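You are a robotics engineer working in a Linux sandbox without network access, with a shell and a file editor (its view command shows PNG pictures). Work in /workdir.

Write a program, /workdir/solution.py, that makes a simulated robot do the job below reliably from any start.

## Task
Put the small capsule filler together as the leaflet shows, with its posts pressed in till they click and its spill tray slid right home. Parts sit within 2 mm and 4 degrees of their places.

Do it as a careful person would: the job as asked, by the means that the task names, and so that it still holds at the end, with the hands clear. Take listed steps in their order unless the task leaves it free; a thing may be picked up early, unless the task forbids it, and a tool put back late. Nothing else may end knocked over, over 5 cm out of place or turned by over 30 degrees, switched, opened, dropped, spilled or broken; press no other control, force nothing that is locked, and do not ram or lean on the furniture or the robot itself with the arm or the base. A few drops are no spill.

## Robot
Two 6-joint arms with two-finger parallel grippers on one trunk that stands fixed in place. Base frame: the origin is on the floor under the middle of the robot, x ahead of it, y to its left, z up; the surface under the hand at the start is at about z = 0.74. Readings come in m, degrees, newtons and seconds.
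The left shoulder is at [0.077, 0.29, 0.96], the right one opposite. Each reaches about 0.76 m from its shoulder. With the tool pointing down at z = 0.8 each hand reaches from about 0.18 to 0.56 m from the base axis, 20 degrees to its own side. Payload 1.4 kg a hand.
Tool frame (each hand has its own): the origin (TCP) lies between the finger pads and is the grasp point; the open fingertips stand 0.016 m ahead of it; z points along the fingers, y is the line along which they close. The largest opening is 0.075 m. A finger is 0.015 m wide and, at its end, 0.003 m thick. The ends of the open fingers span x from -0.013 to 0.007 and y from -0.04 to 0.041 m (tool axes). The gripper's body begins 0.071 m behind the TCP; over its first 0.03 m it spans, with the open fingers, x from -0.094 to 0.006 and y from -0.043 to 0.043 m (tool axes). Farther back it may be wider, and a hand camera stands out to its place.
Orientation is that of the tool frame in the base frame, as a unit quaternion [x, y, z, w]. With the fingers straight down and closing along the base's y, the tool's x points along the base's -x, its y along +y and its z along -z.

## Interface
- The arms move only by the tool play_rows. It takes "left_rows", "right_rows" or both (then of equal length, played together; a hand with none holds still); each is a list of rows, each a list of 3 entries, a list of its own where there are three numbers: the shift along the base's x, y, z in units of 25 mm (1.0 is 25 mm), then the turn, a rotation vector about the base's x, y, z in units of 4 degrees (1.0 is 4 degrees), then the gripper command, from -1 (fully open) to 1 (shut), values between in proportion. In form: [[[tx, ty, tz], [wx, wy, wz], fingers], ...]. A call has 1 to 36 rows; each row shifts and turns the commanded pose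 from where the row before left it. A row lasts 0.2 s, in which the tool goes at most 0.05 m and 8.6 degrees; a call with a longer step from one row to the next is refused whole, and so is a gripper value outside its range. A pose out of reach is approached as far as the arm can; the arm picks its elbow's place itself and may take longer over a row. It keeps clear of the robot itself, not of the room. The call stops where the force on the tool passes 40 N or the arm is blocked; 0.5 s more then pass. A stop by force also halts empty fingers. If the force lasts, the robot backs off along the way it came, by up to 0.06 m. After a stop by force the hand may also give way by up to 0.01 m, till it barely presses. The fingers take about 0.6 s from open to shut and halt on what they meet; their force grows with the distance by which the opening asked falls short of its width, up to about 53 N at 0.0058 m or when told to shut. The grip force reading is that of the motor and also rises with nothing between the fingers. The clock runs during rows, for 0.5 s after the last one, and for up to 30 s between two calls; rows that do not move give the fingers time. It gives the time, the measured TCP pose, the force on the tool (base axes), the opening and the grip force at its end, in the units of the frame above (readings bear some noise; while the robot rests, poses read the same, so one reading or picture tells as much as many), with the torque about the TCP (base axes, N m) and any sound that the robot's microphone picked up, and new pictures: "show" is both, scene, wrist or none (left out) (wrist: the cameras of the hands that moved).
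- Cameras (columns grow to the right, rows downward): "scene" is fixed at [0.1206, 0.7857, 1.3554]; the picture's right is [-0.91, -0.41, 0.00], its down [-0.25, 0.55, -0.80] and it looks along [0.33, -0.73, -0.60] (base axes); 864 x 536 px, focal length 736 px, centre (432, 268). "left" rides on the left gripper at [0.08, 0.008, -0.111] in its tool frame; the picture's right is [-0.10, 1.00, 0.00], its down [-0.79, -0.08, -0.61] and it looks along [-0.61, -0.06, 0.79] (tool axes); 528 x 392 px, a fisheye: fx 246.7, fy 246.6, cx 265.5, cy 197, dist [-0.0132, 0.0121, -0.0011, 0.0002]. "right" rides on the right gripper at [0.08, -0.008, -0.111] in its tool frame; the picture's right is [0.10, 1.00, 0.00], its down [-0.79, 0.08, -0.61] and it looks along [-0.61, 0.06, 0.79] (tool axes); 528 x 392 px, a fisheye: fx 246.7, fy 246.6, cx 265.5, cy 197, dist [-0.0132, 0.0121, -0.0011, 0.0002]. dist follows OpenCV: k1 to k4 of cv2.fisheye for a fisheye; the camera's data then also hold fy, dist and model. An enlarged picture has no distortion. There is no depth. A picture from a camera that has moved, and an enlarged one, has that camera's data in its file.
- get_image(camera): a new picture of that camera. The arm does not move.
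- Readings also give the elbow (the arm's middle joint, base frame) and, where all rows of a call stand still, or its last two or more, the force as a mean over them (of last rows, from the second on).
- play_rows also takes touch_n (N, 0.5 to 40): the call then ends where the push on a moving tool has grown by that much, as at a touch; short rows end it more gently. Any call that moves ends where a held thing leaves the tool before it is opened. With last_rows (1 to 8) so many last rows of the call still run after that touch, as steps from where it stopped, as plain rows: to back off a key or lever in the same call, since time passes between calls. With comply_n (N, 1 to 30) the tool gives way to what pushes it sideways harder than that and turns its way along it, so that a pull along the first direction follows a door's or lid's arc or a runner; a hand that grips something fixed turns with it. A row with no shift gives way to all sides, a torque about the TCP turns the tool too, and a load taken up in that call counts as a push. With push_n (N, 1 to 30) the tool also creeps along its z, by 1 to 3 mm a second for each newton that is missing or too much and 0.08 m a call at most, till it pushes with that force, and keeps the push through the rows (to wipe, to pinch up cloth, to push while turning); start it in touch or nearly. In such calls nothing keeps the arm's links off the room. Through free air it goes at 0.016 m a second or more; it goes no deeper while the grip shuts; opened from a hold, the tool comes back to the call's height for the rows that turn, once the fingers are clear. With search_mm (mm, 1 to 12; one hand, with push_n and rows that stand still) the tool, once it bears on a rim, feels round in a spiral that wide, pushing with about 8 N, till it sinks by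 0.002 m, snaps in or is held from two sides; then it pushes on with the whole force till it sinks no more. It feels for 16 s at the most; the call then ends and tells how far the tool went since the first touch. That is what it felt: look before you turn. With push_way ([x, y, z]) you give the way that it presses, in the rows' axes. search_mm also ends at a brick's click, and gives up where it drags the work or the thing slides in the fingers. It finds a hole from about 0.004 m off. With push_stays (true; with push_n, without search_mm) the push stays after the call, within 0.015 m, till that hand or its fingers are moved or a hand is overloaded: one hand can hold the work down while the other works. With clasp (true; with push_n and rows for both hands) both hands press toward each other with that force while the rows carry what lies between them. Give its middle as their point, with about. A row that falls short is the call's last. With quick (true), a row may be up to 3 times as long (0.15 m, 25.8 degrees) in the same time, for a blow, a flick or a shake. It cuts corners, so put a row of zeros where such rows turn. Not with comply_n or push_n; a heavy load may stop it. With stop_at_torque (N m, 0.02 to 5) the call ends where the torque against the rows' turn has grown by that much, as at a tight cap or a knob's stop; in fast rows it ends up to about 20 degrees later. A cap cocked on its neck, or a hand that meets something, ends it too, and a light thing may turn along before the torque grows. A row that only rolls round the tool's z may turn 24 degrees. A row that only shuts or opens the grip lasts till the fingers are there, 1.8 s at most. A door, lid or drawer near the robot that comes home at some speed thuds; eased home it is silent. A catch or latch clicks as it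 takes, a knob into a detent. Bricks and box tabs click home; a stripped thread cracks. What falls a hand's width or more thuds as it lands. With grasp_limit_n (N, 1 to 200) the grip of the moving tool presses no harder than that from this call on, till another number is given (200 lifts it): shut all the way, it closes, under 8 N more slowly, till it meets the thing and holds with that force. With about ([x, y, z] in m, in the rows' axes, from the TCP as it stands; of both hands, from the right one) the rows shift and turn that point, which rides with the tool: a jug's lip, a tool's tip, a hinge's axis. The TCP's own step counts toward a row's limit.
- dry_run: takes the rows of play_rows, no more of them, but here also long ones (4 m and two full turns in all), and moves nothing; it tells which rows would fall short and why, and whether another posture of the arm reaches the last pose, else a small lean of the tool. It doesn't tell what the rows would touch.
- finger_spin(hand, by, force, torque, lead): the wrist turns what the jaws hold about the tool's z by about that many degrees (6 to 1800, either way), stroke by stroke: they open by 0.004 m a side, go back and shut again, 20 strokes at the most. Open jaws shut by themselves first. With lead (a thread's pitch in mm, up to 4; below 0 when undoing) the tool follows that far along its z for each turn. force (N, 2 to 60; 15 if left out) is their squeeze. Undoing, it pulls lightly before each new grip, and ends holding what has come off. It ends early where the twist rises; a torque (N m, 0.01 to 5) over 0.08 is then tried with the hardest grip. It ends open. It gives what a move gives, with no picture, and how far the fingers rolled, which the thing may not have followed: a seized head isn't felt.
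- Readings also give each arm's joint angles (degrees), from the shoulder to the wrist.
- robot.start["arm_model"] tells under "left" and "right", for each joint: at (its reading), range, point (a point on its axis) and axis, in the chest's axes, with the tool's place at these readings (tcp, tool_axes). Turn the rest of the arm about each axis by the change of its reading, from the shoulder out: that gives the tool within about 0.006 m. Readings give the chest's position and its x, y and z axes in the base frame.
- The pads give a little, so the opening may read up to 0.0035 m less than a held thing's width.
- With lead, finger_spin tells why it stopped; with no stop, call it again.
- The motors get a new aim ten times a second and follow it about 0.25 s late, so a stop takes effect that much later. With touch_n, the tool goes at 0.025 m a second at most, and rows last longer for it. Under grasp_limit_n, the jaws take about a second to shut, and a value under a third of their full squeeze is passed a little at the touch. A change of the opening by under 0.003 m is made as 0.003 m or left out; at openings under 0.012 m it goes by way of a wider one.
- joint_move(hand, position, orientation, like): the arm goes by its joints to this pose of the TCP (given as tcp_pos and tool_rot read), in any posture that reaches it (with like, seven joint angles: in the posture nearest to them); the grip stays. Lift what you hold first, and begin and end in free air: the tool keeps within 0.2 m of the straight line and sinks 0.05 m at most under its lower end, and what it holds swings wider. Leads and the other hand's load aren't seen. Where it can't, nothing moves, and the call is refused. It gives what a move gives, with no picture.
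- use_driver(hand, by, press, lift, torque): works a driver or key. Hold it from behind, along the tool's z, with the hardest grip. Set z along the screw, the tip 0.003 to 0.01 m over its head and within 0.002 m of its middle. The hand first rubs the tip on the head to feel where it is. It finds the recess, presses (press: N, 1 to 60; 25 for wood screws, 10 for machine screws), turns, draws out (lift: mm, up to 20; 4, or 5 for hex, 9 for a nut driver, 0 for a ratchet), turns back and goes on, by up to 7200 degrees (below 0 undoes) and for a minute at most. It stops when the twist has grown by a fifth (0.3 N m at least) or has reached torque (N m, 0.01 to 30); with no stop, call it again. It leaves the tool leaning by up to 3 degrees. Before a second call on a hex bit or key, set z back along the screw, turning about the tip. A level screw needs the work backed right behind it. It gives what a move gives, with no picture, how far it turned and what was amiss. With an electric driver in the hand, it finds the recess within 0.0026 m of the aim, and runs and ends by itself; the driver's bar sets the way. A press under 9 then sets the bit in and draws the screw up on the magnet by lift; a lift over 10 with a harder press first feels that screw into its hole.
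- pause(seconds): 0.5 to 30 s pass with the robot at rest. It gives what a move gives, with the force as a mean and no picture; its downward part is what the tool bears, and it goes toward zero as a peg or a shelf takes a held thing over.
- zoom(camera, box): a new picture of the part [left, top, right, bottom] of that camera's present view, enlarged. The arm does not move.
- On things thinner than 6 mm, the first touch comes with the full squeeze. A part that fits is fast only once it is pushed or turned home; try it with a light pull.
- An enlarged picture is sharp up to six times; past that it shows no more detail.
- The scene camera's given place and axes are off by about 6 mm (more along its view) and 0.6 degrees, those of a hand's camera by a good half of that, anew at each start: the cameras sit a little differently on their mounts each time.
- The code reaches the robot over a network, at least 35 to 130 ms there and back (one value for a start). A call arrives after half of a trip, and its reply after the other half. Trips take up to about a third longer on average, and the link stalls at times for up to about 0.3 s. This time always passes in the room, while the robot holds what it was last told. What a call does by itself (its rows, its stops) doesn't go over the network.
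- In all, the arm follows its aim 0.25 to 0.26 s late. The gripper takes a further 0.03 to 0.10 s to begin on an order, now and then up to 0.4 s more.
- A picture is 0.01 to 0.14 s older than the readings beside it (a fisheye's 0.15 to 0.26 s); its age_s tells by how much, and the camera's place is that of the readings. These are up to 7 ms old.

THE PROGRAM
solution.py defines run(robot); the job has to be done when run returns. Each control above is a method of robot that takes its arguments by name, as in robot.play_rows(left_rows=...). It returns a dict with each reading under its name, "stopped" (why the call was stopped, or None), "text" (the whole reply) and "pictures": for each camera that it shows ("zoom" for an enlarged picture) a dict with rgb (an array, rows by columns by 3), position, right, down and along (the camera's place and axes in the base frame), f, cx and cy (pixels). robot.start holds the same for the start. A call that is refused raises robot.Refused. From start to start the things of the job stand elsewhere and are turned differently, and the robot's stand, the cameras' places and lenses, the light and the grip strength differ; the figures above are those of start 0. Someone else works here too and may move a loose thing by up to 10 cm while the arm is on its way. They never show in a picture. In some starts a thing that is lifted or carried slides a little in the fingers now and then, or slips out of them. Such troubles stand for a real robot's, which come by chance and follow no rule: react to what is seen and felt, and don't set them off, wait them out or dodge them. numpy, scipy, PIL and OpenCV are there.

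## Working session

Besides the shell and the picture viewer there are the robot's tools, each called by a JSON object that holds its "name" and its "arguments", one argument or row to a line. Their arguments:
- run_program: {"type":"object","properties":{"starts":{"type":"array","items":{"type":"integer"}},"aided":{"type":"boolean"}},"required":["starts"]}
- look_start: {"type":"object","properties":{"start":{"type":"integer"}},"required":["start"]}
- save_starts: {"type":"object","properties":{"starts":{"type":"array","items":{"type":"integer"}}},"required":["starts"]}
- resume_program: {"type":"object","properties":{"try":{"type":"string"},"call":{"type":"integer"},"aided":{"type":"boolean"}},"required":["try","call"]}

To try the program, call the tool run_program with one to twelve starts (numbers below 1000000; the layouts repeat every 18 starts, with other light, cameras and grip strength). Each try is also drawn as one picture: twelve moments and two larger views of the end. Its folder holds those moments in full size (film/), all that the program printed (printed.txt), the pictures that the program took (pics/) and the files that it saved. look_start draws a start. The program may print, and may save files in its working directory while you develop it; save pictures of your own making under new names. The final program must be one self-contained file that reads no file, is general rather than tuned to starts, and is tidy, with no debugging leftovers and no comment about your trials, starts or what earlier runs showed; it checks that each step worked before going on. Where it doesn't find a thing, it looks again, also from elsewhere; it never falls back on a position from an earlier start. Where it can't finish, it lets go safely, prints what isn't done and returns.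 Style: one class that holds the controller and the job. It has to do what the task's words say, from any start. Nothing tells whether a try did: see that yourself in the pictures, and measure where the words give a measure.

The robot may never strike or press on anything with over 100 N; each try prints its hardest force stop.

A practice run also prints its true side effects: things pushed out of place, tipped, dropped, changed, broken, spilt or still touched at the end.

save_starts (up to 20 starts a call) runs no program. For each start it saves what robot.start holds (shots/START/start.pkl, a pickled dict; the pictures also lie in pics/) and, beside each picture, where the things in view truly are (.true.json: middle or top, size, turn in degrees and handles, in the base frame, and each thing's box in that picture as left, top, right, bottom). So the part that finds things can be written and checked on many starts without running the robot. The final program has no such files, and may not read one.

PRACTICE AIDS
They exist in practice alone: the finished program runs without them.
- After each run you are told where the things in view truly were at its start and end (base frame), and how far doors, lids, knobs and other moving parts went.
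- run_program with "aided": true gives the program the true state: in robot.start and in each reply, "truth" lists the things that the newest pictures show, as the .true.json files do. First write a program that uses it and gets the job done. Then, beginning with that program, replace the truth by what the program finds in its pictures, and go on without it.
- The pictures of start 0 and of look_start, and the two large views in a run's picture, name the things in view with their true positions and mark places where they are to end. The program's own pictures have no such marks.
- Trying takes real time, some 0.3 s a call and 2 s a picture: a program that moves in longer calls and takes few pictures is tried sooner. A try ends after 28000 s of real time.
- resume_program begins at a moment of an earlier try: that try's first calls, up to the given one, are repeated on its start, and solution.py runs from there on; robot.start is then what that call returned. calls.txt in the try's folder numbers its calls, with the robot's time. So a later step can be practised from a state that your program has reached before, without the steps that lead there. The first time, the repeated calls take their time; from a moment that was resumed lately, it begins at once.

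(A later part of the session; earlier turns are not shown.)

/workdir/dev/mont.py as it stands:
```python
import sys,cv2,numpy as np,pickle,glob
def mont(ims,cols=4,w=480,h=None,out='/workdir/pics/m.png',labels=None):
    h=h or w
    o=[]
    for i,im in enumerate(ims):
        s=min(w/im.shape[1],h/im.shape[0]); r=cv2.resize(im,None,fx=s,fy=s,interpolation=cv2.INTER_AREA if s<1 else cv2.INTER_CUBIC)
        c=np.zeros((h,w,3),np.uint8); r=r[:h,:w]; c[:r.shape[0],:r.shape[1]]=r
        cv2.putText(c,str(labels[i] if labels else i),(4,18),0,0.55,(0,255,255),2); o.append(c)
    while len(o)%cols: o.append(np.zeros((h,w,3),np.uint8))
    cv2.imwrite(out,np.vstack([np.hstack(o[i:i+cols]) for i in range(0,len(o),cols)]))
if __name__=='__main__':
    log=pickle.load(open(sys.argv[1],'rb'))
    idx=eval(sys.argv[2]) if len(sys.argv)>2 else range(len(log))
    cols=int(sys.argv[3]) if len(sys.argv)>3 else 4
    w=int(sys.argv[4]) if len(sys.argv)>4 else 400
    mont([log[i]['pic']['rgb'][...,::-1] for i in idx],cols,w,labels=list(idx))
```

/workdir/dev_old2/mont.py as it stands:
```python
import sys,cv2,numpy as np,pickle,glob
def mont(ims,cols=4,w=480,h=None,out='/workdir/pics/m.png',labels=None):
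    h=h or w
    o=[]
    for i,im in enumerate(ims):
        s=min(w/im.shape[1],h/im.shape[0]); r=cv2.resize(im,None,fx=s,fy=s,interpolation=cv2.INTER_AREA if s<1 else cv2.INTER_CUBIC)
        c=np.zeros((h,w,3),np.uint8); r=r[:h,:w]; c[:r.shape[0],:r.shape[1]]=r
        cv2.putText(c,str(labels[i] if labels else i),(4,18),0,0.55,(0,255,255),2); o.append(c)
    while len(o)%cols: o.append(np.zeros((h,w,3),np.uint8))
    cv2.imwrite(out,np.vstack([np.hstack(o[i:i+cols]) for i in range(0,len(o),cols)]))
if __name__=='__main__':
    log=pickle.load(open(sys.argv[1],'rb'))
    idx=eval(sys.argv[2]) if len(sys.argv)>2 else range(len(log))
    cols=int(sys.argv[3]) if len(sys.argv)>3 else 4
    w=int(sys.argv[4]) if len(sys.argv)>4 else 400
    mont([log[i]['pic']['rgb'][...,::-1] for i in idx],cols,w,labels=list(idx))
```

```bash
cd /workdir; sed -n 481,946p dev/job.py
```

```text
        arm.opening = min(thing.opening, thing.gap + 12)
        self.follow(arm, [arm.joints] * 3)
        self.move(arm, raised(self.tool(arm), rise), pace=8)
        return thing

    def rise(self, arm):
        """Lift the hand straight up till it and its load clear the posts."""
        tool = self.tool(arm)
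        lowest = carry(tool @ arm.held.grip, arm.held.shape.points)[:, 2].min() if arm.held else carry(tool, PINCH)[2]
        height = POST_TOP + 18 - (lowest - TABLE) / MM
        inward = unit((arm.points[0] - tool[:3, 3]) * (1, 1, 0))
        targets = [raised(pose(inward * back * MM) @ tool, height) for back in (0, 25, 60)]
        if height > 0:
            self.move(arm, min(targets, key=lambda target: solve(arm, target)[1] > MM), pace=8)

    def free_places(self, thing):
        """(cost, frame) of a few clear places on the trays where a thing could be laid, turned every way."""
        sort, spots = thing.kind, []
        if sort.name == "post":
            return [(0, socket.frame @ flat_pose(0, 0, 0, yaw * DEG)) for socket in self.known("socket") for yaw in range(0, 360, 30)
                    if all(apart(socket.frame[:3, 3], post.frame[:3, 3]) > 20 for post in self.known("racked post"))]
        trays, size = self.known("post tray", "plate tray"), size_of(sort.shape)[1]
        disc = shape([ring(0, 0, 5, size)], [cylinder(size, 0, 20)])
        for tray in trays:
            steps = np.linspace(size - 115, 115 - size, 7)
            for place in carry(tray.frame, np.array(lattice(steps, steps, 4)) * MM):
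                near = np.array(self.distances(disc, pose(place), [thing, *trays]))
                reach = min(apart(place, arm.points[0]) for arm in self.arms)
                spots.append((4 * np.exp(-near / 12).sum() + ((reach - 340) / 80) ** 2 + apart(place, thing.frame[:3, 3]) / 400, place))
        chosen = []
        for price, place in sorted(spots, key=lambda spot: spot[0]):
            if len(chosen) < 4 and all(apart(place, other) > 70 for _, other in chosen):
                chosen.append((price, place))
        return [(price, flat_pose(*place, yaw * DEG) @ sort.rest) for price, place in chosen for yaw in range(0, 360, 30)]

    def put_down(self, arm, places):
        """Lay the held thing at the best of some places, and note it there."""
        held = arm.held
        place = self.best_place(arm, held, held.grip, hand_shape(held.opening), places)[1]
        if place is None:
            place = self.tool(arm) @ held.grip
            place = raised(place, (TRAY_FLOOR - carry(place, held.shape.points)[:, 2].min()) / MM)
        tool = place @ inverse(held.grip)
        self.travel(arm, raised(tool, 20))
        self.slide(arm, raised(tool, -2), pace=3)
        self.note("racked post" if held.kind.name == "post" else held.kind.name, place)
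        self.release(arm)

    def recover(self, trouble):
        """After a mishap: take note of a lost part, leave one that is in its guides, and lift the hands clear."""
        self.say("Trying again:", trouble)
        self.trace("TROUBLE", str(trouble))
        for arm in self.arms:
            try:
                if self.has_dropped(arm):
                    self.last_seen[arm.held.kind.part] = np.r_[(self.tool(arm) @ arm.held.grip)[:2, 3], TRAY_FLOOR]
                    arm.held, self.checked = None, []
                elif arm.held and (arm.held.guided or arm.held is self.base):
                    self.release(arm)
                if not arm.parked:
                    self.rise(arm)
            except (Trouble, self.robot.Refused) as further:
                self.say("And:", further)

    # ---- the base

    def base_places(self):
        """Where the base could stand, in easy reach of both hands and with its open side toward the left one."""
        trays = np.array([tray.frame[:3, 3] for tray in self.known("post tray", "plate tray")])
        room_needed = joined(self.base.kind.shape, self.kinds["spill tray"].shape, (0, -56, BASE_TOP))
        places = []
        for x in trays[:, 0].min() + np.arange(-0.05, 0.08, 0.02):
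            for y in trays[:, 1].mean() + np.arange(-0.06, 0.061, 0.015):
                frame = flat_pose(x, y, TABLE, bearing(self.right, (x, y)) + np.pi)
                reach = np.array([apart((x, y), arm.points[0]) for arm in self.arms])
                near = np.array(self.distances(room_needed, frame, [self.base]))
                places.append((np.sum(((reach - 390) / (55, 100)) ** 2) + 4 * np.exp(-near / 9).sum() + max(0, 0.335 - x) / 0.008, frame))
        return sorted(places, key=lambda place: place[0])

    def place_base(self):
        """Carry the base, just above the table, to where both hands can work on it."""
        arm = self.left
        for _ in range(5):
            if not self.known("base"):
                self.base = self.calibrate(arm, "base", np.r_[self.base.frame[:2, 3], TABLE], [(70, 0, 10)])
            base, goal = self.base, self.base_places()[0][1]
            self.trace("base goal", base.frame, goal)
            if apart(goal[:3, 3], base.frame[:3, 3]) < 25 and abs(wrap(heading(goal) - heading(base.frame))) < 15 * DEG:
                return
            places = [(abs(off) / 12, goal @ flat_pose(0, 0, 0, off * DEG)) for off in (0, 10, -10, 45, -45, 90, -90)]
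            arm = min(self.arms, key=lambda arm: self.plan(arm, base, places)[0])
            grip = self.approach(arm, base, places)
            if grip and self.take_base(arm, grip):
                tool = self.best_place(arm, base, base.grip, hand_shape(WIDEST), places + [(99, base.frame)])[1] @ inverse(base.grip)
                self.move(arm, raised(self.tool(arm), 12), pace=5)
                self.travel(arm, raised(tool, 12), low=8)
                self.slide(arm, raised(tool, -2), pace=3)
                self.release(arm)
            self.forget(base)
        raise Trouble("the base could not be set in place")

    def take_base(self, arm, grip):
        """Hook one finger over the base's front, set the other down behind the back stop, and shut them."""
        base = self.base
        tool = grip_pose(grip, base.frame)
        front = -base.frame[:3, 1] * MM
        self.move(arm, raised(pose(3 * front) @ tool, 7), pace=5)
        self.trace("hook", difference(self.tool(arm), tool) / UNITS)
        self.slide(arm, raised(pose(-4 * front) @ tool, 7), pace=3)
        self.trace("hooked", difference(self.tool(arm), tool) / UNITS)
        self.slide(arm, raised(pose(-4 * front) @ tool, -5), pace=3)
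        self.trace("down", difference(self.tool(arm), tool) / UNITS)
        return self.shut(arm, base, base.frame, grip)

    # ---- fitting parts

    def route_for(self, step, thing, seats):
        """The arm that is to take a thing and the places it may go to: its seats, or where it would lie better for taking again."""
        arm = step.arm
        if thing.kind.name == "lying spacer":
            ends = (thing.frame, thing.frame @ pose((0, 0, SPACER_LENGTH * MM), turn((np.pi, 0, 0))))
            thing.frame = min(ends, key=lambda frame: self.plan(arm, thing, seats, frame)[0])
        price = self.plan(arm, thing, seats)[0]
        if price > AWKWARD and thing.kind.name != "racked post":
            stops = [(cost + self.plan(arm, thing, seats, frame)[0], frame) for cost, frame in self.free_places(thing)]
            prices = [self.plan(each, thing, stops)[0] for each in self.arms]
            self.trace("relay", price, prices)
            if min(prices) < price:
                return self.arms[np.argmin(prices)], stops
        return arm, seats

    def fetch(self, step):
        """Pick up a part in a way that suits one of its seats."""
        seats = [(price, self.base.frame @ seat) for price, seat in step.seats]
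        for _ in range(12):
            things = self.seek(step.arm, step.name, self.last_seen[step.name])
            thing = min(things, key=lambda thing: thing.tries + thing.kind.lies / 2 + apart(thing.frame[:3, 3], self.base.frame[:3, 3]) / 2000)
            place = self.last_seen[step.name] = np.r_[self.middle(thing)[:2], TRAY_FLOOR]
            thing.tries += 1
            if thing.sure or not thing.kind.lies:
                arm, places = self.route_for(step, thing, seats)
                grip = self.approach(arm, thing, places)
                if grip and self.take(arm, thing, grip):
                    self.move(arm, raised(self.tool(arm), 24), pace=6)
                    if places is seats:
                        return
                    self.watch_held(arm)
                    self.put_down(arm, places)
                    continue
            self.forget(thing)
            if step.name in SMALL:
                self.comb(self.nearer(step.arm, place), SMALL[step.name], place, close=True)
        raise Trouble(f"the {step.name} could not be taken")

    def watch_held(self, arm):
        """See how the held part sits in the fingers, and whether it has slid there; gives the view."""
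        held, tool = arm.held, self.tool(arm)
        frame, pinch = tool @ held.grip, tool @ pose(PINCH)
        view = self.look(arm, extent(held.shape, frame, 14))
        mapping = np.kron(np.eye(2), tool[:3, :3])
        mapping[:3, 3:] = np.cross(tool[:3, :3].T, frame[:3, 3] - pinch[:3, 3]).T
        snug, loose = (mapping @ np.diag(np.square(play * UNITS)) @ mapping.T for play in ((1.5, 0.7, 1.2, 0.8, 1.2, 1), (4, 0.7, 4, 1, 6, 1)))
        fit = max((refine([(view, held.shape)], frame, snug, blur) for blur in (1, 2.5)), key=lambda fit: fit.score)
        if fit.score < max(held.kind.good + 0.05, 0.88 * held.score):
            slips = [pose(np.array([x, 0, z]) * MM, turn((0, pitch * DEG, 0))) for x, z in ((0, 0), (4, 3), (-4, -3), (0, 7), (8, 6), (-8, -6), (3, 12))
                     for pitch in (0, 7, -7, 15, -15, 25, -25, 36, -36)]
            rough = best_fit([fit] + [refine([(view, held.shape)], pinch @ slip @ inverse(pinch) @ frame, loose, 3) for slip in slips])
            slid = best_fit([fit, refine([(view, held.shape)], rough.frame, snug, 1)])
            self.trace("slid?", fit.score, slid.score, np.linalg.solve(mapping, difference(slid.frame, frame)) / UNITS)
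            fit = slid if slid.score > max(fit.score, held.kind.good) + 0.08 else fit
        self.trace("fits", "held " + held.kind.name, view, held.shape, [fit])
        self.trace("in hand", np.linalg.solve(mapping, difference(fit.frame, frame)) / UNITS, arm.gap)
        if fit.score < 0.6 * held.kind.good:
            raise Trouble(f"the {held.kind.name} can't be made out in the fingers")
        held.grip, held.score = inverse(tool) @ fit.frame, fit.score
        view.screens = []
        return view

    def watch_base(self, arm, reach, part, frame, views=()):
        """Correct the base's place from where the hand is now, looking past a part at a frame."""
        base = self.base
        views = [covered(view, part, frame) for view in (self.look(arm, extent(base.shape, base.frame, 8 + reach), False), *views)]
        sights = [(view, base.shape) for view in views]
        if reach:
            level, prior = flat_pose(*base.frame[:2, 3], TABLE, heading(base.frame)), spread(6, 1.5, 0.6, 3)
            found = search(views[0], base.shape, level, reach, range(-6, 7, 3) if reach < 40 else range(-45, 46, 3), prior, 1.5, 2)
            fit = best_fit([refine(sights, guess.frame, prior, 1.5, level) for guess in found + [base]])
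        else:
            fit = refine(sights, base.frame, spread(1.2, 0.8, 0.4, 0.4), 1.5)
        self.trace("fits", "assembly", views[0], base.shape, [fit])
        if fit.score > 0.38:
            base.frame = fit.frame
        return fit.score > 0.38

    def watch(self, arm, reach=0):
        """See both the held part and the base, searching farther for the base if it has moved."""
        view = self.watch_held(arm)
        if not any(self.watch_base(arm, each, arm.held.shape, self.tool(arm) @ arm.held.grip, [view]) for each in (reach, 30, 110)):
            raise Trouble("the base is not where it stood")

    def offset(self, arm, seat):
        """Where the held part is (mm, degrees) from a seat, along the base's axes."""
        return difference(inverse(self.base.frame) @ self.tool(arm) @ arm.held.grip, seat) / UNITS

    def over(self, arm, seat, height):
        """The tool's pose that has the held part a height (mm) over a seat."""
        return self.base.frame @ raised(seat, height) @ inverse(arm.held.grip)

    def bring(self, step):
        """Carry the held part over the best of its seats; gives that seat."""
        arm, held = step.arm, step.arm.held
        hand = hand_shape(min(held.opening, held.gap + 12))
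        self.watch_held(arm)
        for _ in range(4):
            price, frame = self.best_place(arm, held, held.grip, hand, [(price, self.base.frame @ seat) for price, seat in step.seats])
            self.trace("bring", price)
            if price > 3 * AWKWARD:
                break
            seat, step.offered = inverse(self.base.frame) @ frame, True
            hover = self.over(arm, seat, step.entry - seat[2, 3] / MM + 20)
            aside = hover[:3, :3] @ (-30, 22, 0) * (MM, MM, 0) * ("plate" in step.name)
            self.travel(arm, pose(aside) @ hover)
            self.watch(arm, 16)
            if apart(self.over(arm, seat, 0)[:3, 3], hover[:3, 3]) < 12:
                return seat
        raise Trouble(f"the {step.name} can't be brought to its place")

    def offer(self, arm, seat, entry, depth):
        """Line the held part up just over a height (mm) above its seat, and dip it to a depth below that."""
        for _ in range(3):
            self.move(arm, *(self.over(arm, seat, entry + more) for more in (12, 4.5)), pace=5)
            self.watch(arm)
            if (np.abs(self.offset(arm, seat) - (0, 0, entry + 4.5, 0, 0, 0)) < (4, 4, 2.5, 2.2, 2.2, 2.2)).all():
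                break
        self.trim(arm, arm.held.grip[:3, 3], (self.base.frame @ raised(seat, entry - 0.5))[:3, 3])
        self.trace("lined up", entry, self.offset(arm, seat))
        self.dip(arm, arm.held.grip[:3, 3], self.offset(arm, seat)[2] - entry + depth)
        self.trace("dipped", entry, self.offset(arm, seat))

    def lower(self, arm, seat, height, pace=2.5):
        self.slide(arm, self.over(arm, seat, height), pace=pace)
        self.trace("lowered", height, self.offset(arm, seat))

    def wiggle(self, arm, force):
        """Push (N) while the wrist circles a little."""
        angles = np.arange(12) * np.pi / 3
        circles = np.c_[np.zeros((12, 3)), np.cos(angles), np.sin(angles), np.sin(angles / 2)] * DEG
        self.follow(arm, [*(arm.joints + circles), arm.joints], force)

    def thread(self, arm, seat, entry):
        """Lower the held part into or onto its guides, which it meets at a height (mm) over its seat."""
        for along, across in ((0, 0), (0, 0), (1.3, 0), (-1.3, 0), (0, 1), (0, -1), (2.6, 0), (-2.6, 0)):
            axes = self.base.frame[:3, :3].T @ turn(UP * heading(self.tool(arm)))
            aim = pose(axes @ (along, across, 0) * MM) @ seat
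            self.offer(arm, aim, entry, 4)
            self.lower(arm, aim, entry - 8)
            if self.offset(arm, seat)[2] > entry - 4:
                self.wiggle(arm, -3 * UP)
                self.lower(arm, aim, entry - 8)
            self.watch(arm)
            if self.offset(arm, seat)[2] < entry - 4 and np.abs(self.offset(arm, seat)[:2]).max() < 3.5:
                arm.held.guided = True
                return
            self.trace("STUCK", self.offset(arm, seat))
            self.move(arm, raised(self.tool(arm), np.clip(entry + 11 - self.offset(arm, seat)[2], 8, 25)), pace=5)
        raise Trouble(f"the {arm.held.kind.name} does not go in")

    def feed(self, arm, seat):
        """Lay the spill tray's far edge on the base, and push it into the mouth of its rails."""
        for across in (0, 0, 1.2, -1.2, 0, 2.2, -2.2):
            aim = pose((across * MM, 0, 0)) @ seat
            self.offer(arm, aim, 0, 1.5)
            arm.held.guided = True
            for again in (True, False):
                self.slide(arm, self.over(arm, pose((0, 15 * MM, 0)) @ aim, -2), pace=2)
                if self.offset(arm, seat)[1] > 10 or not again:
                    break
                self.wiggle(arm, 2 * self.base.frame[:3, 1] - UP)
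            self.watch(arm)
            _, depth, height = self.offset(arm, seat)[:3]
            self.trace("fed", self.offset(arm, seat))
            if depth > 9 and height < 3:
                return
            self.slide(arm, pose(-self.base.frame[:3, 1] * (depth + 4) * MM) @ self.tool(arm), pace=3)
            arm.held.guided = False
            self.move(arm, raised(self.tool(arm), 11), pace=5)
        raise Trouble("the spill tray missed its rails")

    def press(self, arm, seat):
        """Push a post down, harder each time, till it clicks. One that is held from the side is left to be taken again."""
        ramp = np.r_[np.linspace(0.2, 1, 9), 1, 1, 0.6, 0.3, 0.1, 0]
        for force in (24, 29, 34):
            if self.clicked or arm.held.kind.lies:
                return
            self.follow(arm, [arm.joints] * len(ramp), np.outer(ramp, -UP * force))
            self.trace("pressed", force, self.offset(arm, seat), self.clicked)
            if self.offset(arm, seat)[2] < -4 and not self.clicked:
                arm.held.guided = False
                raise Trouble("the post gave way without a click")

    def settle(self, arm, seat):
        """Lead a part down its guides, jiggling it where it binds."""
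        for depth in (1, -1, -3):
            self.lower(arm, seat, depth, 4)
            if self.offset(arm, seat)[2] < 3.5:
                return
            self.wiggle(arm, -3 * UP)

    def slide_in(self, arm, seat):
        """Push the spill tray along its rails till it meets the back stop."""
        for beyond in range(8):
            goal = min(self.offset(arm, seat)[1] + 24, 2 + beyond / 2)
            self.slide(arm, self.over(arm, pose((0, goal * MM, 0)) @ seat, -1), pace=3)
            self.watch(arm, 12)
            self.trace("slid", self.offset(arm, seat))
            if goal > 2 and self.offset(arm, seat)[1] > -0.7:
                return

    def inspect(self, step):
        """Look for a part in its guides; gives the thing, or None if it is not there. Its offset from home is noted."""
        arm, sort = step.arm, self.kinds[step.name]
        for outlook in (None, (85, 0, 15), (85, 45, 15), (85, -45, 15)):
            home = self.base.frame @ step.home
            if outlook:
                arm.opening = WIDEST
                self.travel(arm, self.view_pose(arm, carry(home, size_of(sort.shape)[0]), *outlook))
            elif apart(self.tool(arm)[:3, 3], home[:3, 3]) > 70:
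                continue
            if not any(self.watch_base(arm, reach, sort.shape, home) for reach in (12, 110)):
                continue
            home, way = self.base.frame @ step.home, self.base.frame[:3, :3] @ step.way * MM
            view = self.look(arm, np.vstack([extent(sort.shape, pose(way * out) @ home, 6) for out in (0, step.run)]))
            prior = spread(0.4, 0.4, 1.5, 1)
            prior[:3, :3] += 9 * np.outer(way, way)
            fits = [refine([(view, sort.shape)], pose(way * out) @ home, prior, 1.5) for out in np.arange(0, step.run + 2, 3)]
            fit = max(fits, key=lambda fit: fit.score * (fit.count > 35))
            self.trace("fits", "set " + step.name, view, sort.shape, [fit])
            step.offset = difference(inverse(self.base.frame) @ fit.frame, step.home) / UNITS
            if fit.score > 0.85 * sort.good and fit.count > 35 and step.offset[:3] @ step.way > -3.5:
                self.trace("lies", step.offset)
                thing = self.note(step.name, fit.frame, fit.score)
                self.forget(thing)
                thing.guided = step.offset[:3] @ step.way < step.run - 3
                return thing
        return None

    def leaflet(self):
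        """The steps in their order. A part meets its guides at the height entry and runs along them to its home (mm)."""
        def step(name, arm, place, entry, yaws, lifts=(0,), play=1.8):
            home = pose(np.array(place) * MM)
            seats = [(abs(yaw) / 200 * (len(yaws) > 2) + lift / 20, raised(home, lift) @ flat_pose(0, 0, 0, (yaw + 90 * (len(yaws) > 2)) * DEG))
                     for yaw in yaws for lift in lifts]
            return Record(name=name, arm=arm, home=home, entry=entry, seats=seats, way=UP, run=entry - place[2], play=play,
                          offered=False, done=False)

        spill = step("spill tray", self.left, (0, 0.25, BASE_TOP), BASE_TOP, [0], play=1.0)
        spill.seats, spill.way, spill.run = [(0, pose((0, -58 * MM, 0)) @ spill.home)], np.array([0, -1, 0]), 48
        steps, height, any_way = [spill], BASE_TOP + COLLAR + SPACER_LENGTH, range(-150, 181, 30)
        steps += [step("post", self.left, (x, y, BASE_TOP - PIN), BASE_TOP, any_way, play=0.7) for x, y in POST_PLACES]
        steps += [step("spacer", self.left, (x, y, BASE_TOP + COLLAR), POST_TOP, any_way, (0, 22, 42)) for x, y in POST_PLACES]
        for colour, thickness in (("blue", 9), ("yellow", 9), ("red", 12)):
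            steps.append(step(colour + " plate", self.right, (0, 0, height), POST_TOP, (0, 180)))
            height += thickness
        return steps + [step("tamper", self.right, (0, 0, height - TAMPER_PINS), height, (0, 180), play=2.8)]

    def lead_in(self, step, thing):
        """Get hold of a step's part in its guides, taking it where it already is or bringing it there; gives its seat."""
        arm = step.arm
        if thing:
            grip = self.approach(arm, thing, [(0, thing.frame)])
            if not (grip and self.take(arm, thing, grip)):
                raise Trouble(f"the {step.name} could not be taken again")
            if thing.guided:
                self.watch(arm)
                return step.home @ flat_pose(0, 0, 0, heading(self.tool(arm) @ thing.grip) - heading(self.base.frame)) if not thing.kind.period else step.home
            self.move(arm, raised(self.tool(arm), 15), pace=6)
        elif not arm.held:
            self.fetch(step)
        seat = self.bring(step)
        if step.name == "spill tray":
            self.feed(arm, seat)
            return step.home
        self.thread(arm, seat, step.entry - seat[2, 3] / MM)
        return seat

    def is_home(self, step):
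        return step.offset[:3] @ step.way < step.play and np.abs(step.offset[3:5]).max() < 3

    def update_base(self):
        """Give the base the shape that it has with the finished parts on it."""
        self.base.shape = self.base.kind.shape
        for step in self.steps:
            if step.done:
                self.base.shape = joined(self.base.shape, self.kinds[step.name].shape, step.home[:3, 3] / MM)

    def install(self, step):
        """Carry out one step of the leaflet and see that the part sits as it should, trying again where it doesn't."""
        arm, self.clicked, self.strictness, driven = step.arm, False, 1.0, 0
        drive = {"spill tray": self.slide_in, "post": self.press}.get(step.name, self.settle)
        self.update_base()
        for attempt in range(12):
            try:
                thing = None
                if step.offered and not arm.held:
                    thing = self.inspect(step)
                    step.offered = thing is not None
                    step.done = step.offered and self.is_home(step) and (step.name != "post" or driven > 2) or step.name == "post" and self.clicked
                if step.done:
                    return
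                drive(arm, self.lead_in(step, thing))
                driven += 1
                self.release(arm, max(30, POST_TOP + 12 - (carry(self.tool(arm), PINCH)[2] - TABLE) / MM))
            except (Trouble, self.robot.Refused) as trouble:
                self.recover(trouble)
                if arm.held and attempt % 2:
                    self.persist(lambda: self.put_down(arm, self.free_places(arm.held)))
        raise Trouble(f"the {step.name} could not be fitted")

    def check_spill_tray(self):
        """While it can still be reached, see that the spill tray has stayed home."""
        step = self.steps[0]
        step.done = False
        self.update_base()
        if self.inspect(step) and not self.is_home(step):
            self.install(step)
        step.done = True

    def persist(self, action):
        for attempt in range(3):
            try:
                return action()
            except (Trouble, self.robot.Refused) as trouble:
                self.recover(trouble)
        raise Trouble("the work could not be set up")

    def assemble(self):
        self.persist(self.survey)
        self.trace("save", "survey")
        self.persist(self.place_base)
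        self.work()

    def work(self):
        for step in self.steps:
            if not step.done:
                self.trace("save", "step%d" % [each is step for each in self.steps].index(True))
                if step.name == "blue plate":
                    self.persist(self.check_spill_tray)
                self.install(step)
        self.update_base()

    def leave(self):
        """Lay down whatever is still held and take both hands clear."""
        for arm in self.arms:
            for _ in range(3):
                try:
                    if arm.held:
                        self.put_down(arm, self.free_places(arm.held))
                    self.park(arm)
                except (Trouble, self.robot.Refused) as trouble:
                    self.recover(trouble)

    def trace(self, *details):
        pass

    def say(self, *words):
        self.trace("SAY", *words) if words[0] == "And:" else None
```

```bash
cd /workdir; cat dev/debug.py dev/ed.py dev/sm.sh dev/v.py dev/off.py dev/whole.py truth.py
```

```text
import sys; sys.path.insert(0,'/workdir/dev')
from job import *
import pickle,time,os,traceback
np.set_printoptions(precision=2,suppress=True,linewidth=200)
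def draw(view,part,frame,im=None,col=(0,255,0)):
    if im is None:
        im=view.rgb[...,::-1].copy(); m=view.clear==0; im[m]=im[m]*0.85+np.array([38,0,20])*0.99
    e=edges_seen(part,frame,view)
    if len(e)==0: return im
    p,n,_=in_picture(view,frame,e)
    for a,b in zip(p,n):
        if np.abs(a).max()>5000: continue
        t=np.array([b[1],-b[0]])*0.8
        cv2.line(im,tuple(((a-t)*16).round().astype(int).tolist()),tuple(((a+t)*16).round().astype(int).tolist()),col,1,cv2.LINE_AA,4)
    return im
def show(F):
    return '(%.1f %.1f %.1f yaw %.1f tilt %.1f)'%(*(F[:3,3]/MM),heading(F)/DEG,np.arccos(min(1,abs(F[2,2])))/DEG)
class Spy:
    def __init__(s,robot,job): s.r=robot;s.j=job;s.start=robot.start;s.n=0;s.truth=robot.start.get('truth')
    def __getattr__(s,k):
        f=getattr(s.r,k)
        if not callable(f) or k=='Refused': return f
        def g(**a):
            j=s.j; rows=[x for x in a if x.endswith('_rows')]
            if k=='play_rows' and getattr(j,'fuse',None) is not None:
                arm=j.left if rows[0][0]=='l' else j.right; R=a[rows[0]]
                if arm.held is not None and not arm.held.guided and any(np.abs(x[0]).max()>0.01 for x in R):
                    if j.fuse<len(R):
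                        R=[list(x) for x in R[:j.fuse+2]]; j.fuse=None
                        for x in R[-2:]: x[2]=max(-1,1-2*(arm.held.gap+7)/75)
                        f(**{rows[0]:R}); r=f(**{rows[0]:[[[0,0,0],[0,0,0],1]]*4}); s.n+=2; r['stopped']='DROP (made by the test)'
                        T=[t for c in('scene',arm.side) for t in s.r.get_image(camera=c).get('truth') or []]; s.n+=2
                        key={'blue plate':'body','yellow plate':'middle','red plate':'capping','post':'guide post'}.get(arm.held.kind.part,arm.held.kind.part)
                        j.log('DROPPED',arm.held.kind.name,'from',show(j.tool(arm)@arm.held.grip),{(tuple(t['centre']),t['yaw'],t['tilt']) for t in T if key in t['name'] and (key not in('guide post','spacer') or t['tilt'] or key=='spacer' and t['centre'][2]!=.768)})
                        return r
                    j.fuse-=len(R)
            r=f(**a); s.n+=1
            if r.get('truth'): s.truth=r['truth']
            extra={k:v for k,v in r.items() if not any(w in k for w in('tcp_pos','tool_rot','wrist_','finger_gap','gripper_force','joint','elbow','chest','text','time','pictures','truth','mean force')) and v}
            if extra and k!='zoom' and list(extra)!=['stops so far']: s.j.log('reply',str(extra)[:260],*([r[x+y] for x in('left','right') for y in('_tcp_pos','_wrist_force')] if r.get('stopped') else []))
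            return r
        return g
class Debug(Job):
    def __init__(s,robot):
        s.f=open('log.txt','a',buffering=1); s.k=0; s.t0=time.time(); os.makedirs('dbg',exist_ok=True)
        super().__init__(Spy(robot,s))
    def log(s,*a): print('[%d]'%s.robot.n,*a,file=s.f)
    def install(s,step):
        p=getattr(s,'drops',{}).get(step.name.split()[-1],0)
        if p and s.rng.random()<p: s.fuse=int(s.rng.integers(3,30))
        super().install(step); s.fuse=None
    def true(s,name): return [(t['centre'],t['yaw'],t['tilt']) for t in s.robot.truth or [] if name in t['name']]
    def dump(s):
        for t in s.things: s.log('   ',t.kind.name,show(t.frame),'%.2f'%getattr(t,'score',0))
    def save(s,tag):
        d={k:v for k,v in vars(s).items() if k not in('robot','f','reply','t0')}; d['calls']=s.robot.n
        pickle.dump(d,open(tag+'.state','wb')); s.log('saved',tag)
    @classmethod
    def load(c,robot,path):
        s=c.__new__(c); d=pickle.load(open('/workdir/runs/'+path+'.state','rb')); vars(s).update(d)
        s.f=open('log.txt','a',buffering=1); s.k=0; s.t0=time.time(); os.makedirs('dbg',exist_ok=True)
        s.robot=Spy(robot,s); s.robot.n=d['calls']; s.kinds=all_kinds()
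        for t in s.things+[a.held for a in s.arms if a.held]:
            same=t.shape is t.kind.shape; t.kind=s.kinds[t.kind.name]
            if same: t.shape=t.kind.shape
        done=[x.done for x in s.steps]; s.steps=s.leaflet()
        for x,k in zip(s.steps,done): x.done=k
        s.read(robot.start); return s
    def trace(s,what,*d):
        if what=='fits':
            name,view,part,fits=d; s.k+=1
            im=draw(view,part,fits[0].frame) if fits else view.rgb[...,::-1].copy()
            for f in fits[1:]:
                if f.score>0.5 and np.linalg.norm(f.frame[:3,3]-fits[0].frame[:3,3])>0.01: draw(view,part,f.frame,im,(0,255,255))
            cv2.putText(im,'%s %s'%(name,' '.join('%.2f'%f.score for f in fits[:4])),(60,18),0,0.55,(255,255,255),1)
            cv2.imwrite('dbg/%03d.jpg'%s.k,im,[cv2.IMWRITE_JPEG_QUALITY,92])
            if getattr(s,'keep',0): pickle.dump(dict(name=name,rgb=view.rgb,f=view.f,centre=view.centre,camera=view.camera,clear=np.packbits(view.clear),frame=fits[0].frame if fits else None),open('dbg/%03d.pkl'%s.k,'wb'))
            s.log('#%d'%s.k,name,' '.join('%.2f'%f.score for f in fits[:5]),show(fits[0].frame) if fits else '',fits[0].count if fits else '',getattr(s,'zoomed',''))
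        elif what=='zoom':
            view,pts=d; p=project(view,pts); s.zoomed='f%d x%d..%d y%d..%d'%(view.f,p[:,0].min(),p[:,0].max(),p[:,1].min(),p[:,1].max())
        elif what=='save': s.save(d[0]); s.log('cpu %.0f real %.0f sim %.0f'%(time.process_time(),time.time()-s.t0,s.reply['time']))
        else: s.log(what,*[show(x) if getattr(x,'shape',0)==(4,4) else round(x,2) if isinstance(x,float) else x for x in d])

def verdict(s):
    seen={}
    for c in('scene','left','right'):
        for t in s.robot.get_image(camera=c).get('truth') or []: seen[(t['name'],tuple(t['centre']))]=t
    T=list(seen.values()); b=[t for t in T if t['name']=='filler base']
    if not b: return 'no truth'
    F=flat_pose(*b[0]['centre'][:2],TABLE,b[0]['yaw']*DEG); bad=[];n=0; worst=0
    want={'spill tray':[(0,-13,25)],'guide post':[(x,y,39.5) for x,y in POST_PLACES],'spacer':[(x,y,28) for x,y in POST_PLACES],'narrow body plate':[(0,0,41.5)],'narrow middle plate':[(0,0,50.5)],'narrow capping plate':[(0,0,61)],'narrow tamper':[(0,0,74)]}
    for t in T:
        if t['name'] in want:
            p=carry(inverse(F),t['centre'])/MM; e=min((p-w for w in want[t['name']]),key=np.linalg.norm); n+=1; worst=max(worst,np.linalg.norm(e))
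            if np.linalg.norm(e)>2.7 or abs(e[2])>1.2 or 3<t["tilt"]<177: bad.append((t['name'],e.round(1).tolist(),t['tilt']))
    return '%s n=%d worst=%.1f %s'%('BAD' if bad else 'GOOD',n,worst,bad)
def whole(s,action):
    try: action(); s.log('DONE')
    except Trouble as e: s.log('FAILED',e); print('FAILED',e)
    s.leave(); s.log('VERDICT',verdict(s),'cpu %.0f real %.0f sim %.0f'%(time.process_time(),time.time()-s.t0,s.reply['time']))
def guard(f):
    def run(robot):
        try: f(robot)
        except Exception as e:
            open('log.txt','a').write(traceback.format_exc()); print('EXC',repr(e)[:150])
    return run
def sub(path,a,b,n=1):
    s=open(path).read(); assert s.count(a)>=1,(path,a[:60]); assert n==0 or s.count(a)==n,(s.count(a),a[:60]); open(path,'w').write(s.replace(a,b))
def between(path,a,b,new):
    s=open(path).read(); i=s.index(a); j=s.index(b,i+1); open(path,'w').write(s[:i]+new+s[j:])
V,S,A,J,D=('/workdir/dev/%s.py'%n for n in('vis','shapes','arms','job','debug'))
#!/bin/bash
# summary of a run: sm.sh 029
for d in /workdir/runs/$1_start*; do echo "== $(basename $d)"; grep -E "TROUBLE|DROPPED|STUCK|VERDICT|FAILED|SAY|Error|relay|stopped|thud|reply" $d/log.txt | grep -v "'heard': 'snap'}" | cut -c1-${2:-170} | head -${3:-14}; done
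import sys,glob,cv2
sys.path.insert(0,'/workdir/dev')
from mont import mont
# v.py "glob" "idx" cols w
ims=[];lab=[]
for d in sorted(glob.glob('/workdir/runs/'+sys.argv[1])):
    for i in eval(sys.argv[2]):
        im=cv2.imread('%s/dbg/%03d.jpg'%(d,i))
        if im is not None: ims.append(im);lab.append('%s:%d'%(d.split('start')[1],i) if '*' in sys.argv[1] else i)
cols=int(sys.argv[3]) if len(sys.argv)>3 else 4
mont(ims,cols,int(sys.argv[4]) if len(sys.argv)>4 else min(528,1980//cols),labels=lab)
import sys; sys.path.insert(0,'/workdir/dev')
from debug import *
import glob
from mont import mont
def load(p):
    d=pickle.load(open(p,'rb'))
    v=make_view(dict(rgb=d['rgb'],f=d['f'],cx=d['centre'][0]+.5,cy=d['centre'][1]+.5),d['camera'])
    v.clear=np.unpackbits(d['clear'])[:v.clear.size].reshape(v.clear.shape)
    return d,v
class Fake:
    def __init__(s,n): s.start=pickle.load(open(f'/workdir/shots/{n}/start.pkl','rb'))
import sys; sys.path.insert(0,'/workdir/dev')
from debug import *
@guard
def run(robot):
    s=Debug(robot); s.keep=1
    whole(s,s.assemble)
import json,pickle,glob
def things(i):
    out={}
    best=[]
    for c in ('scene','left','right'):
        t=json.load(open(f'shots/{i}/pics/000_{c}.true.json'))['things']
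        for x in t:
            out[(x['name'],tuple(x['centre']))]=x
    return list(out.values())
if __name__=='__main__':
  for i in range(18):
    t=things(i)
    print('---',i)
    for n in ['filler base','spill tray','spacer','post tray','plate tray','narrow tamper','narrow body plate']:
        print('   ',n,[(x['centre'],x['yaw'],x['tilt']) for x in t if x['name']==n])
    print('   tilted',[(x['name'],x['tilt']) for x in t if x['tilt']], set(x['name'] for x in t)-{'filler base','spill tray','spacer','post tray','plate tray','narrow tamper','narrow body plate','guide post','narrow middle plate','narrow capping plate'})
```

```bash
cd /workdir; dev/sm.sh 030 220 40; python3 dev/v.py "030_start10" "[110,121,126,127,129,137]" 3 640
```

```text
== 030_start10
[112] DROPPED spill tray from (296.4 393.0 769.9 yaw 11.2 tilt 1.2) {((0.302, 0.379, 0.753), 11.0, 0)}
[112] TROUBLE the left arm stopped: DROP (made by the test)
[207] DROPPED post from (461.0 323.0 766.3 yaw 3.5 tilt 0.5) {((0.463, 0.319, 0.778), -93.0, 4)}
[207] TROUBLE the left arm stopped: DROP (made by the test)
[256] DROPPED post from (454.3 434.2 742.2 yaw 19.7 tilt 1.3) {((0.491, 0.411, 0.751), -89.0, 87)}
[256] TROUBLE the left arm stopped: DROP (made by the test)
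[268] reply {'stopped': 'stopped in row 21 (left hand): the held thing left the tool; the commanded pose is now the measured one', 'stopped in row 21 (left hand)': 'the held thing left the tool; the commanded pose is now
[268] TROUBLE the left arm stopped: stopped in row 21 (left hand): the held thing left the tool; the commanded pose is now the measured one
[329] relay 1672.04 [np.float64(14.203235813244522), inf]
[363] TROUBLE the post could not be taken
[440] TROUBLE the post could not be taken
[587] relay 148.03 [np.float64(9.231590071924453), inf]
[602] TROUBLE the post could not be taken
[758] TROUBLE the post could not be taken
[759] relay inf [inf, np.float64(27.572320668690924)]
[759] TROUBLE there is no way to take the lying post
[760] relay inf [inf, np.float64(27.572320668690924)]
[760] TROUBLE there is no way to take the lying post
[761] relay inf [inf, np.float64(27.572320668690924)]
[761] TROUBLE there is no way to take the lying post
[762] relay inf [inf, np.float64(27.572320668690924)]
[762] TROUBLE there is no way to take the lying post
[763] relay inf [inf, np.float64(27.572320668690924)]
[763] TROUBLE there is no way to take the lying post
[764] relay inf [inf, np.float64(27.572320668690924)]
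[764] TROUBLE there is no way to take the lying post
[765] FAILED the post could not be fitted
[769] VERDICT BAD n=14 worst=400.4 [('spacer', [-102.2, -145.3, -15.0], 0), ('spacer', [-29.6, -137.8, -19.0], 0), ('spacer', [-226.0, -317.3, -15.0], 0), ('spacer', [-248.3, -285.0, -15.0], 0), ('narrow body plate', [17
== 030_start4
[109] DROPPED spill tray from (372.4 374.8 768.1 yaw 49.9 tilt 0.6) {((0.382, 0.278, 0.753), -29.0, 0)}
[109] TROUBLE the left arm stopped: DROP (made by the test)
[214] DROPPED post from (518.7 276.7 767.4 yaw -2.0 tilt 0.7) {((0.445, 0.133, 0.745), -73.0, 92)}
[214] TROUBLE the left arm stopped: DROP (made by the test)
[340] TROUBLE the post could not be taken
[392] TROUBLE there is no way to take the racked post
[393] TROUBLE there is no way to take the racked post
[394] TROUBLE there is no way to take the racked post
[395] TROUBLE there is no way to take the racked post
[396] TROUBLE there is no way to take the racked post
[397] TROUBLE there is no way to take the racked post
[398] TROUBLE there is no way to take the racked post
[399] TROUBLE there is no way to take the racked post
[400] TROUBLE there is no way to take the racked post
[401] TROUBLE there is no way to take the racked post
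[402] TROUBLE there is no way to take the racked post
[403] FAILED the post could not be fitted
[407] VERDICT BAD n=13 worst=375.5 [('spacer', [-293.8, -233.1, -19.0], 0), ('spacer', [-16.9, -131.1, -15.0], 0), ('spacer', [-54.5, -135.4, -15.0], 0), ('spacer', [-229.4, -23.5, -15.0], 0), ('narrow body plate', [89.2
```

View /workdir/pics/m.png

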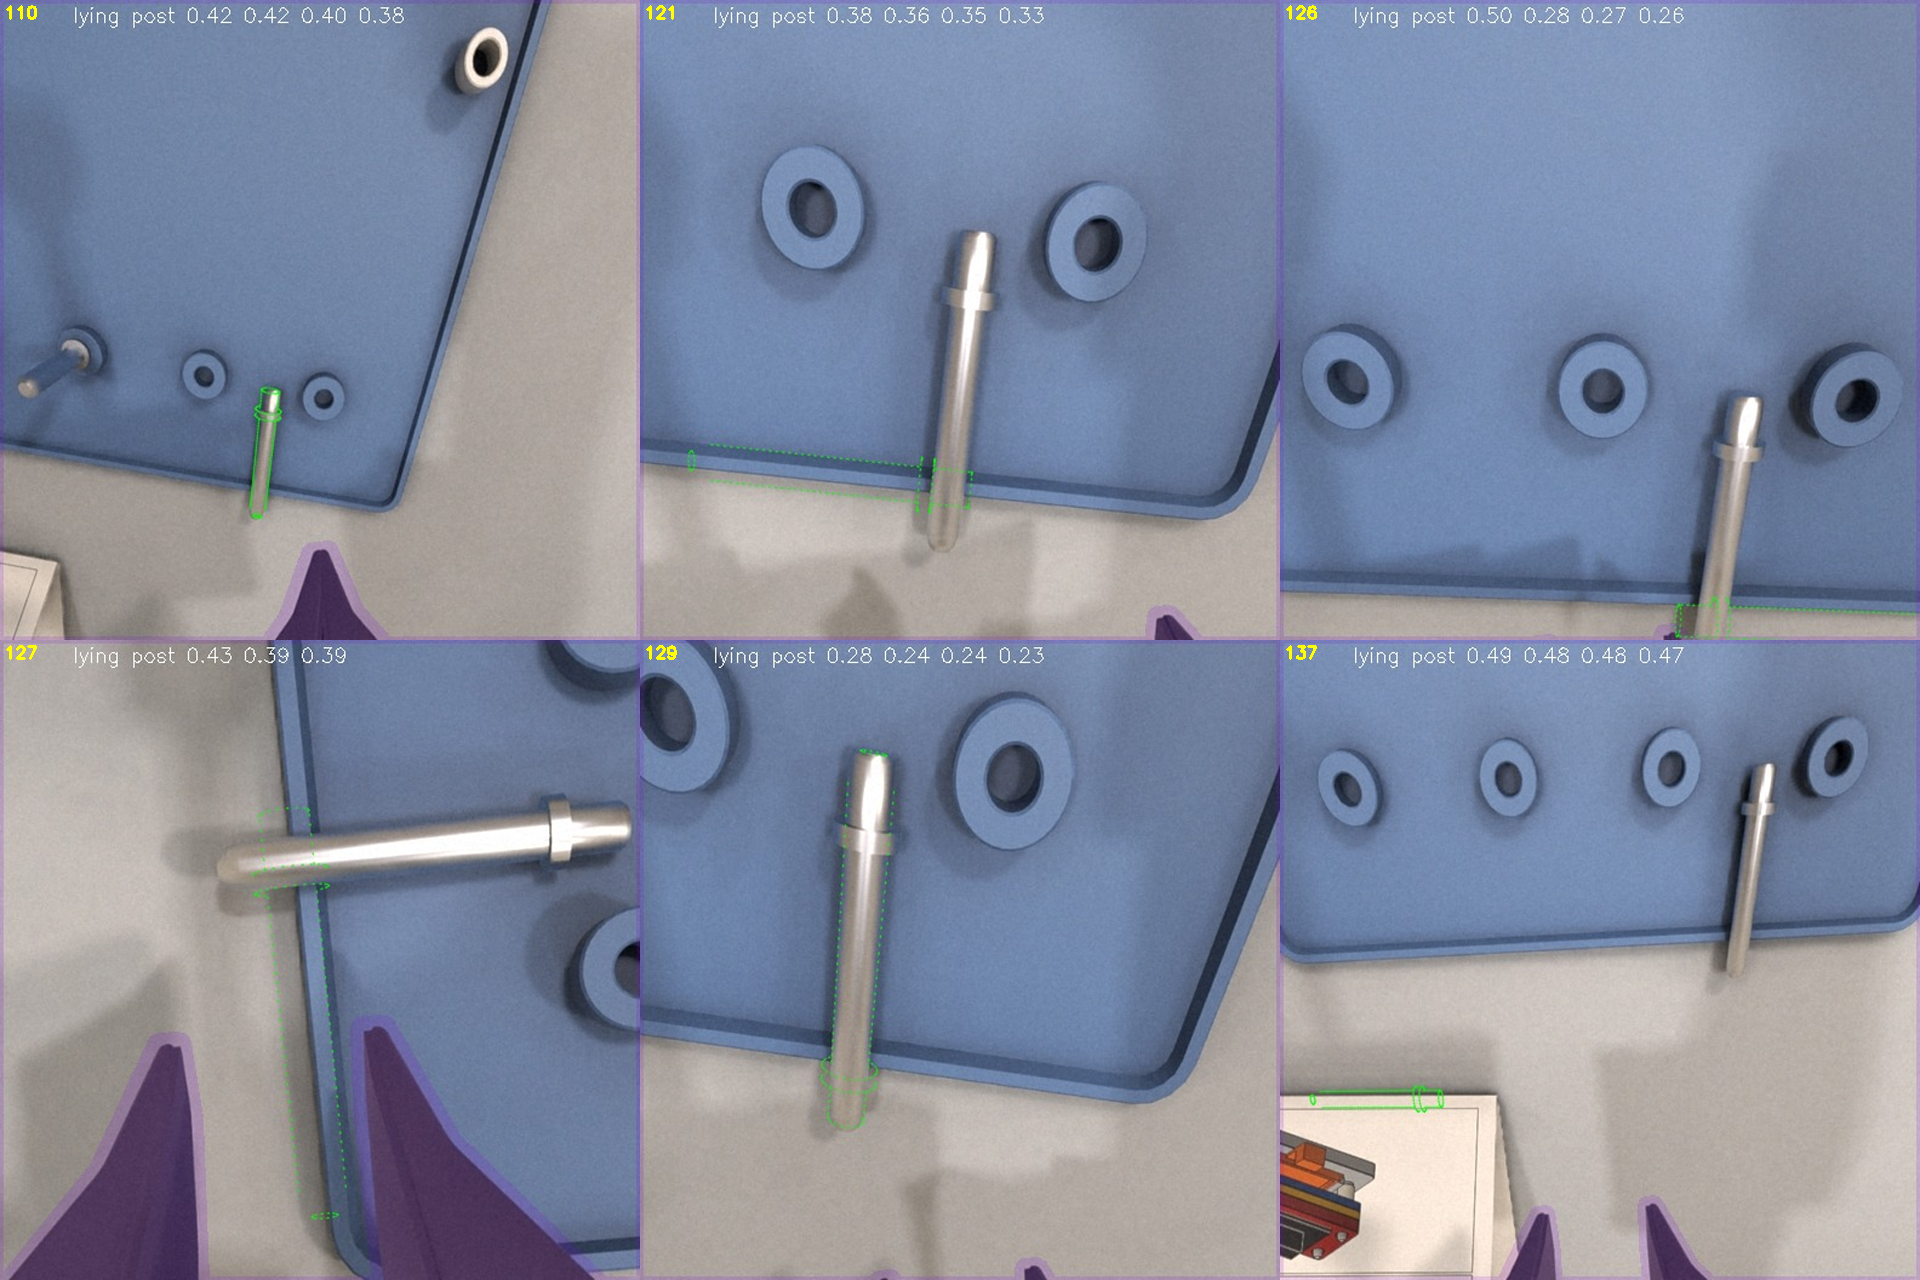

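```bash
cd /workdir; grep -n "lying post" runs/030_start4/log.txt | cut -c1-150 | head -40; grep -l "held thing left" runs/*/log.txt; ls runs | wc -l; ls runs | sed 's/.*_start//' | sort -n | uniq -c | tr '\n' ' '
```

```text
290:[289] #133 lying post 0.34 0.34 0.34 0.33 0.33 (459.2 436.0 750.6 yaw -4.5 tilt 87.6) 136 f464 x-24..553 y-107..518
292:[291] #135 lying post 0.38 0.35 0.34 0.30 0.30 (564.7 280.9 751.0 yaw -93.8 tilt 87.8) 132 f454 x-10..539 y-80..529
294:[293] #137 lying post 0.33 0.33 0.33 0.32 0.28 (515.6 432.6 750.2 yaw -5.0 tilt 87.7) 134 f456 x-12..542 y-45..506
296:[295] #139 lying post 0.42 0.41 0.37 0.30 0.30 (673.3 176.0 750.9 yaw -89.2 tilt 87.9) 135 f453 x-13..544 y-48..507
298:[297] #141 lying post 0.36 0.35 0.35 0.23 (665.4 151.7 761.8 yaw -7.8 tilt 86.0) 113 f638 x2..528 y95..436
300:[299] #143 lying post 0.51 0.47 0.41 0.41 0.41 (757.6 58.9 750.5 yaw -127.2 tilt 87.6) 132 f445 x0..526 y39..491
302:[301] #145 lying post 0.57 0.56 0.46 0.41 0.41 (670.8 37.6 750.9 yaw 85.8 tilt 87.7) 130 f447 x-14..543 y-48..503
304:[303] #147 lying post 0.49 0.48 0.43 0.30 (736.2 57.6 752.2 yaw -134.4 tilt 87.9) 128 f641 x2..525 y90..443
306:[305] #149 lying post 0.31 0.31 0.30 0.26 (736.7 138.0 752.0 yaw -4.9 tilt 87.7) 110 f655 x1..525 y103..426
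308:[307] #151 lying post 0.50 0.49 0.48 0.47 0.47 (847.4 146.0 751.6 yaw 176.9 tilt 87.6) 122 f447 x0..528 y32..489
310:[309] #153 lying post 0.60 0.59 0.58 0.57 0.56 (674.0 86.8 749.2 yaw 85.8 tilt 87.7) 132 f450 x-12..541 y-34..506
312:[311] #155 lying post 0.51 0.51 0.51 0.45 0.42 (727.0 143.2 764.6 yaw 163.5 tilt 86.7) 125 f449 x0..527 y39..492
314:[313] #157 lying post 0.33 0.32 0.32 0.32 (734.3 68.1 750.8 yaw -138.3 tilt 87.8) 128 f643 x1..528 y94..435
316:[315] #159 lying post 0.57 0.57 0.57 0.44 0.44 (673.0 27.1 750.8 yaw -89.1 tilt 87.7) 131 f445 x-2..531 y22..486
318:[318] #161 lying post 0.46 0.30 0.30 0.30 (694.3 22.0 752.0 yaw 59.9 tilt 87.6) 122 f865 x1..527 y87..450
320:[320] #163 lying post 0.59 0.59 0.58 0.58 0.57 (721.9 -98.0 750.7 yaw -89.4 tilt 87.7) 118 f464 x3..527 y72..463
322:[322] #165 lying post 0.60 0.59 0.57 0.57 0.56 (669.9 -57.9 750.3 yaw -88.7 tilt 87.6) 131 f450 x-17..547 y-41..484
324:[324] #167 lying post 0.59 0.48 0.42 0.33 (729.1 -95.2 752.7 yaw -87.7 tilt 87.9) 115 f589 x1..526 y79..454
326:[326] #169 lying post 0.58 0.58 0.58 0.57 0.57 (711.9 -118.8 751.2 yaw -88.8 tilt 87.8) 132 f435 x-8..537 y2..483
328:[328] #171 lying post 0.40 0.39 0.35 0.34 (733.2 -127.1 748.8 yaw -88.3 tilt 87.7) 131 f866 x2..528 y88..445
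330:[330] #173 lying post 0.38 0.34 0.27 0.25 (732.2 -192.8 749.6 yaw 85.2 tilt 87.9) 138 f856 x1..529 y87..448
332:[332] #175 lying post 0.38 0.35 0.35 0.34 (740.8 -190.7 751.0 yaw 6.2 tilt 87.7) 113 f861 x1..528 y90..440
334:[334] #177 lying post 0.59 0.59 0.58 0.58 0.57 (696.4 -158.6 750.8 yaw 85.5 tilt 87.7) 135 f445 x-19..548 y-49..480
336:[336] #179 lying post 0.57 0.56 0.55 0.55 (720.3 -176.9 748.3 yaw 85.1 tilt 87.6) 136 f870 x2..529 y89..445
338:[338] #181 lying post 0.55 0.55 0.55 0.54 (720.1 -181.5 749.3 yaw 85.6 tilt 88.2) 136 f865 x2..526 y91..443
340:[340] #183 lying post 0.64 0.64 0.59 0.56 (720.8 -128.4 748.5 yaw -87.7 tilt 87.6) 115 f854 x5..528 y91..444
343:[342] #185 lying post 0.54 0.54 0.53 0.53 0.52 (699.4 -134.2 749.7 yaw -89.2 tilt 87.6) 132 f440 x-13..545 y-22..479
345:[344] #187 lying post 0.34 0.34 0.31 0.31 (741.2 -38.8 748.4 yaw -164.0 tilt 88.2) 121 f857 x2..526 y91..445
347:[346] #189 lying post 0.57 0.57 0.57 0.56 0.56 (713.7 -131.3 748.2 yaw -88.6 tilt 87.4) 138 f440 x-15..545 y-30..480
349:[348] #191 lying post 0.59 0.58 0.58 0.57 0.56 (667.9 -137.0 750.6 yaw -88.9 tilt 87.7) 129 f445 x-15..543 y-30..483
351:[350] #193 lying post 0.65 0.62 0.59 0.59 (728.4 -135.3 752.3 yaw -87.3 tilt 87.8) 119 f588 x2..529 y83..451
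353:[352] #195 lying post 0.58 0.55 0.54 0.54 (723.2 -165.1 756.4 yaw 85.9 tilt 85.6) 136 f579 x3..528 y88..445
355:[354] #197 lying post 0.57 0.56 0.56 0.55 (730.4 -165.6 751.8 yaw 83.3 tilt 87.5) 136 f574 x4..528 y82..451
357:[356] #199 lying post 0.62 0.61 0.61 0.60 0.60 (710.1 -127.9 751.7 yaw -88.5 tilt 87.6) 131 f447 x-11..541 y-14..486
359:[358] #201 lying post 0.60 0.60 0.60 0.60 0.59 (711.6 -114.1 749.7 yaw -88.5 tilt 87.7) 131 f450 x-29..559 y-108..499
361:[360] #203 lying post 0.55 0.55 0.54 0.52 0.51 (672.3 20.0 749.9 yaw -88.8 tilt 87.6) 127 f462 x2..526 y74..459
363:[362] #205 lying post 0.39 0.38 0.38 0.30 (685.1 -103.3 761.5 yaw -122.4 tilt 90.0) 117 f852 x4..526 y90..447
365:[364] #207 lying post 0.59 0.58 0.56 0.55 (729.7 -115.9 752.0 yaw -87.3 tilt 87.9) 131 f579 x1..526 y81..454
367:[366] #209 lying post 0.61 0.60 0.59 0.59 0.58 (712.7 -131.8 750.4 yaw -88.8 tilt 87.6) 132 f437 x-6..538 y7..483
369:[368] #211 lying post 0.60 0.60 0.60 0.58 0.58 (711.5 -119.8 750.4 yaw -88.7 tilt 87.8) 131 f442 x-26..555 y-95..497
runs/023_start9/log.txt
runs/029_start9/log.txt
runs/030_start10/log.txt
63
     16 0       7 1       5 2       5 3       1 4       2 6       1 8       8 9       4 10       3 11       2 12       2 13       1 16       6 17 
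```

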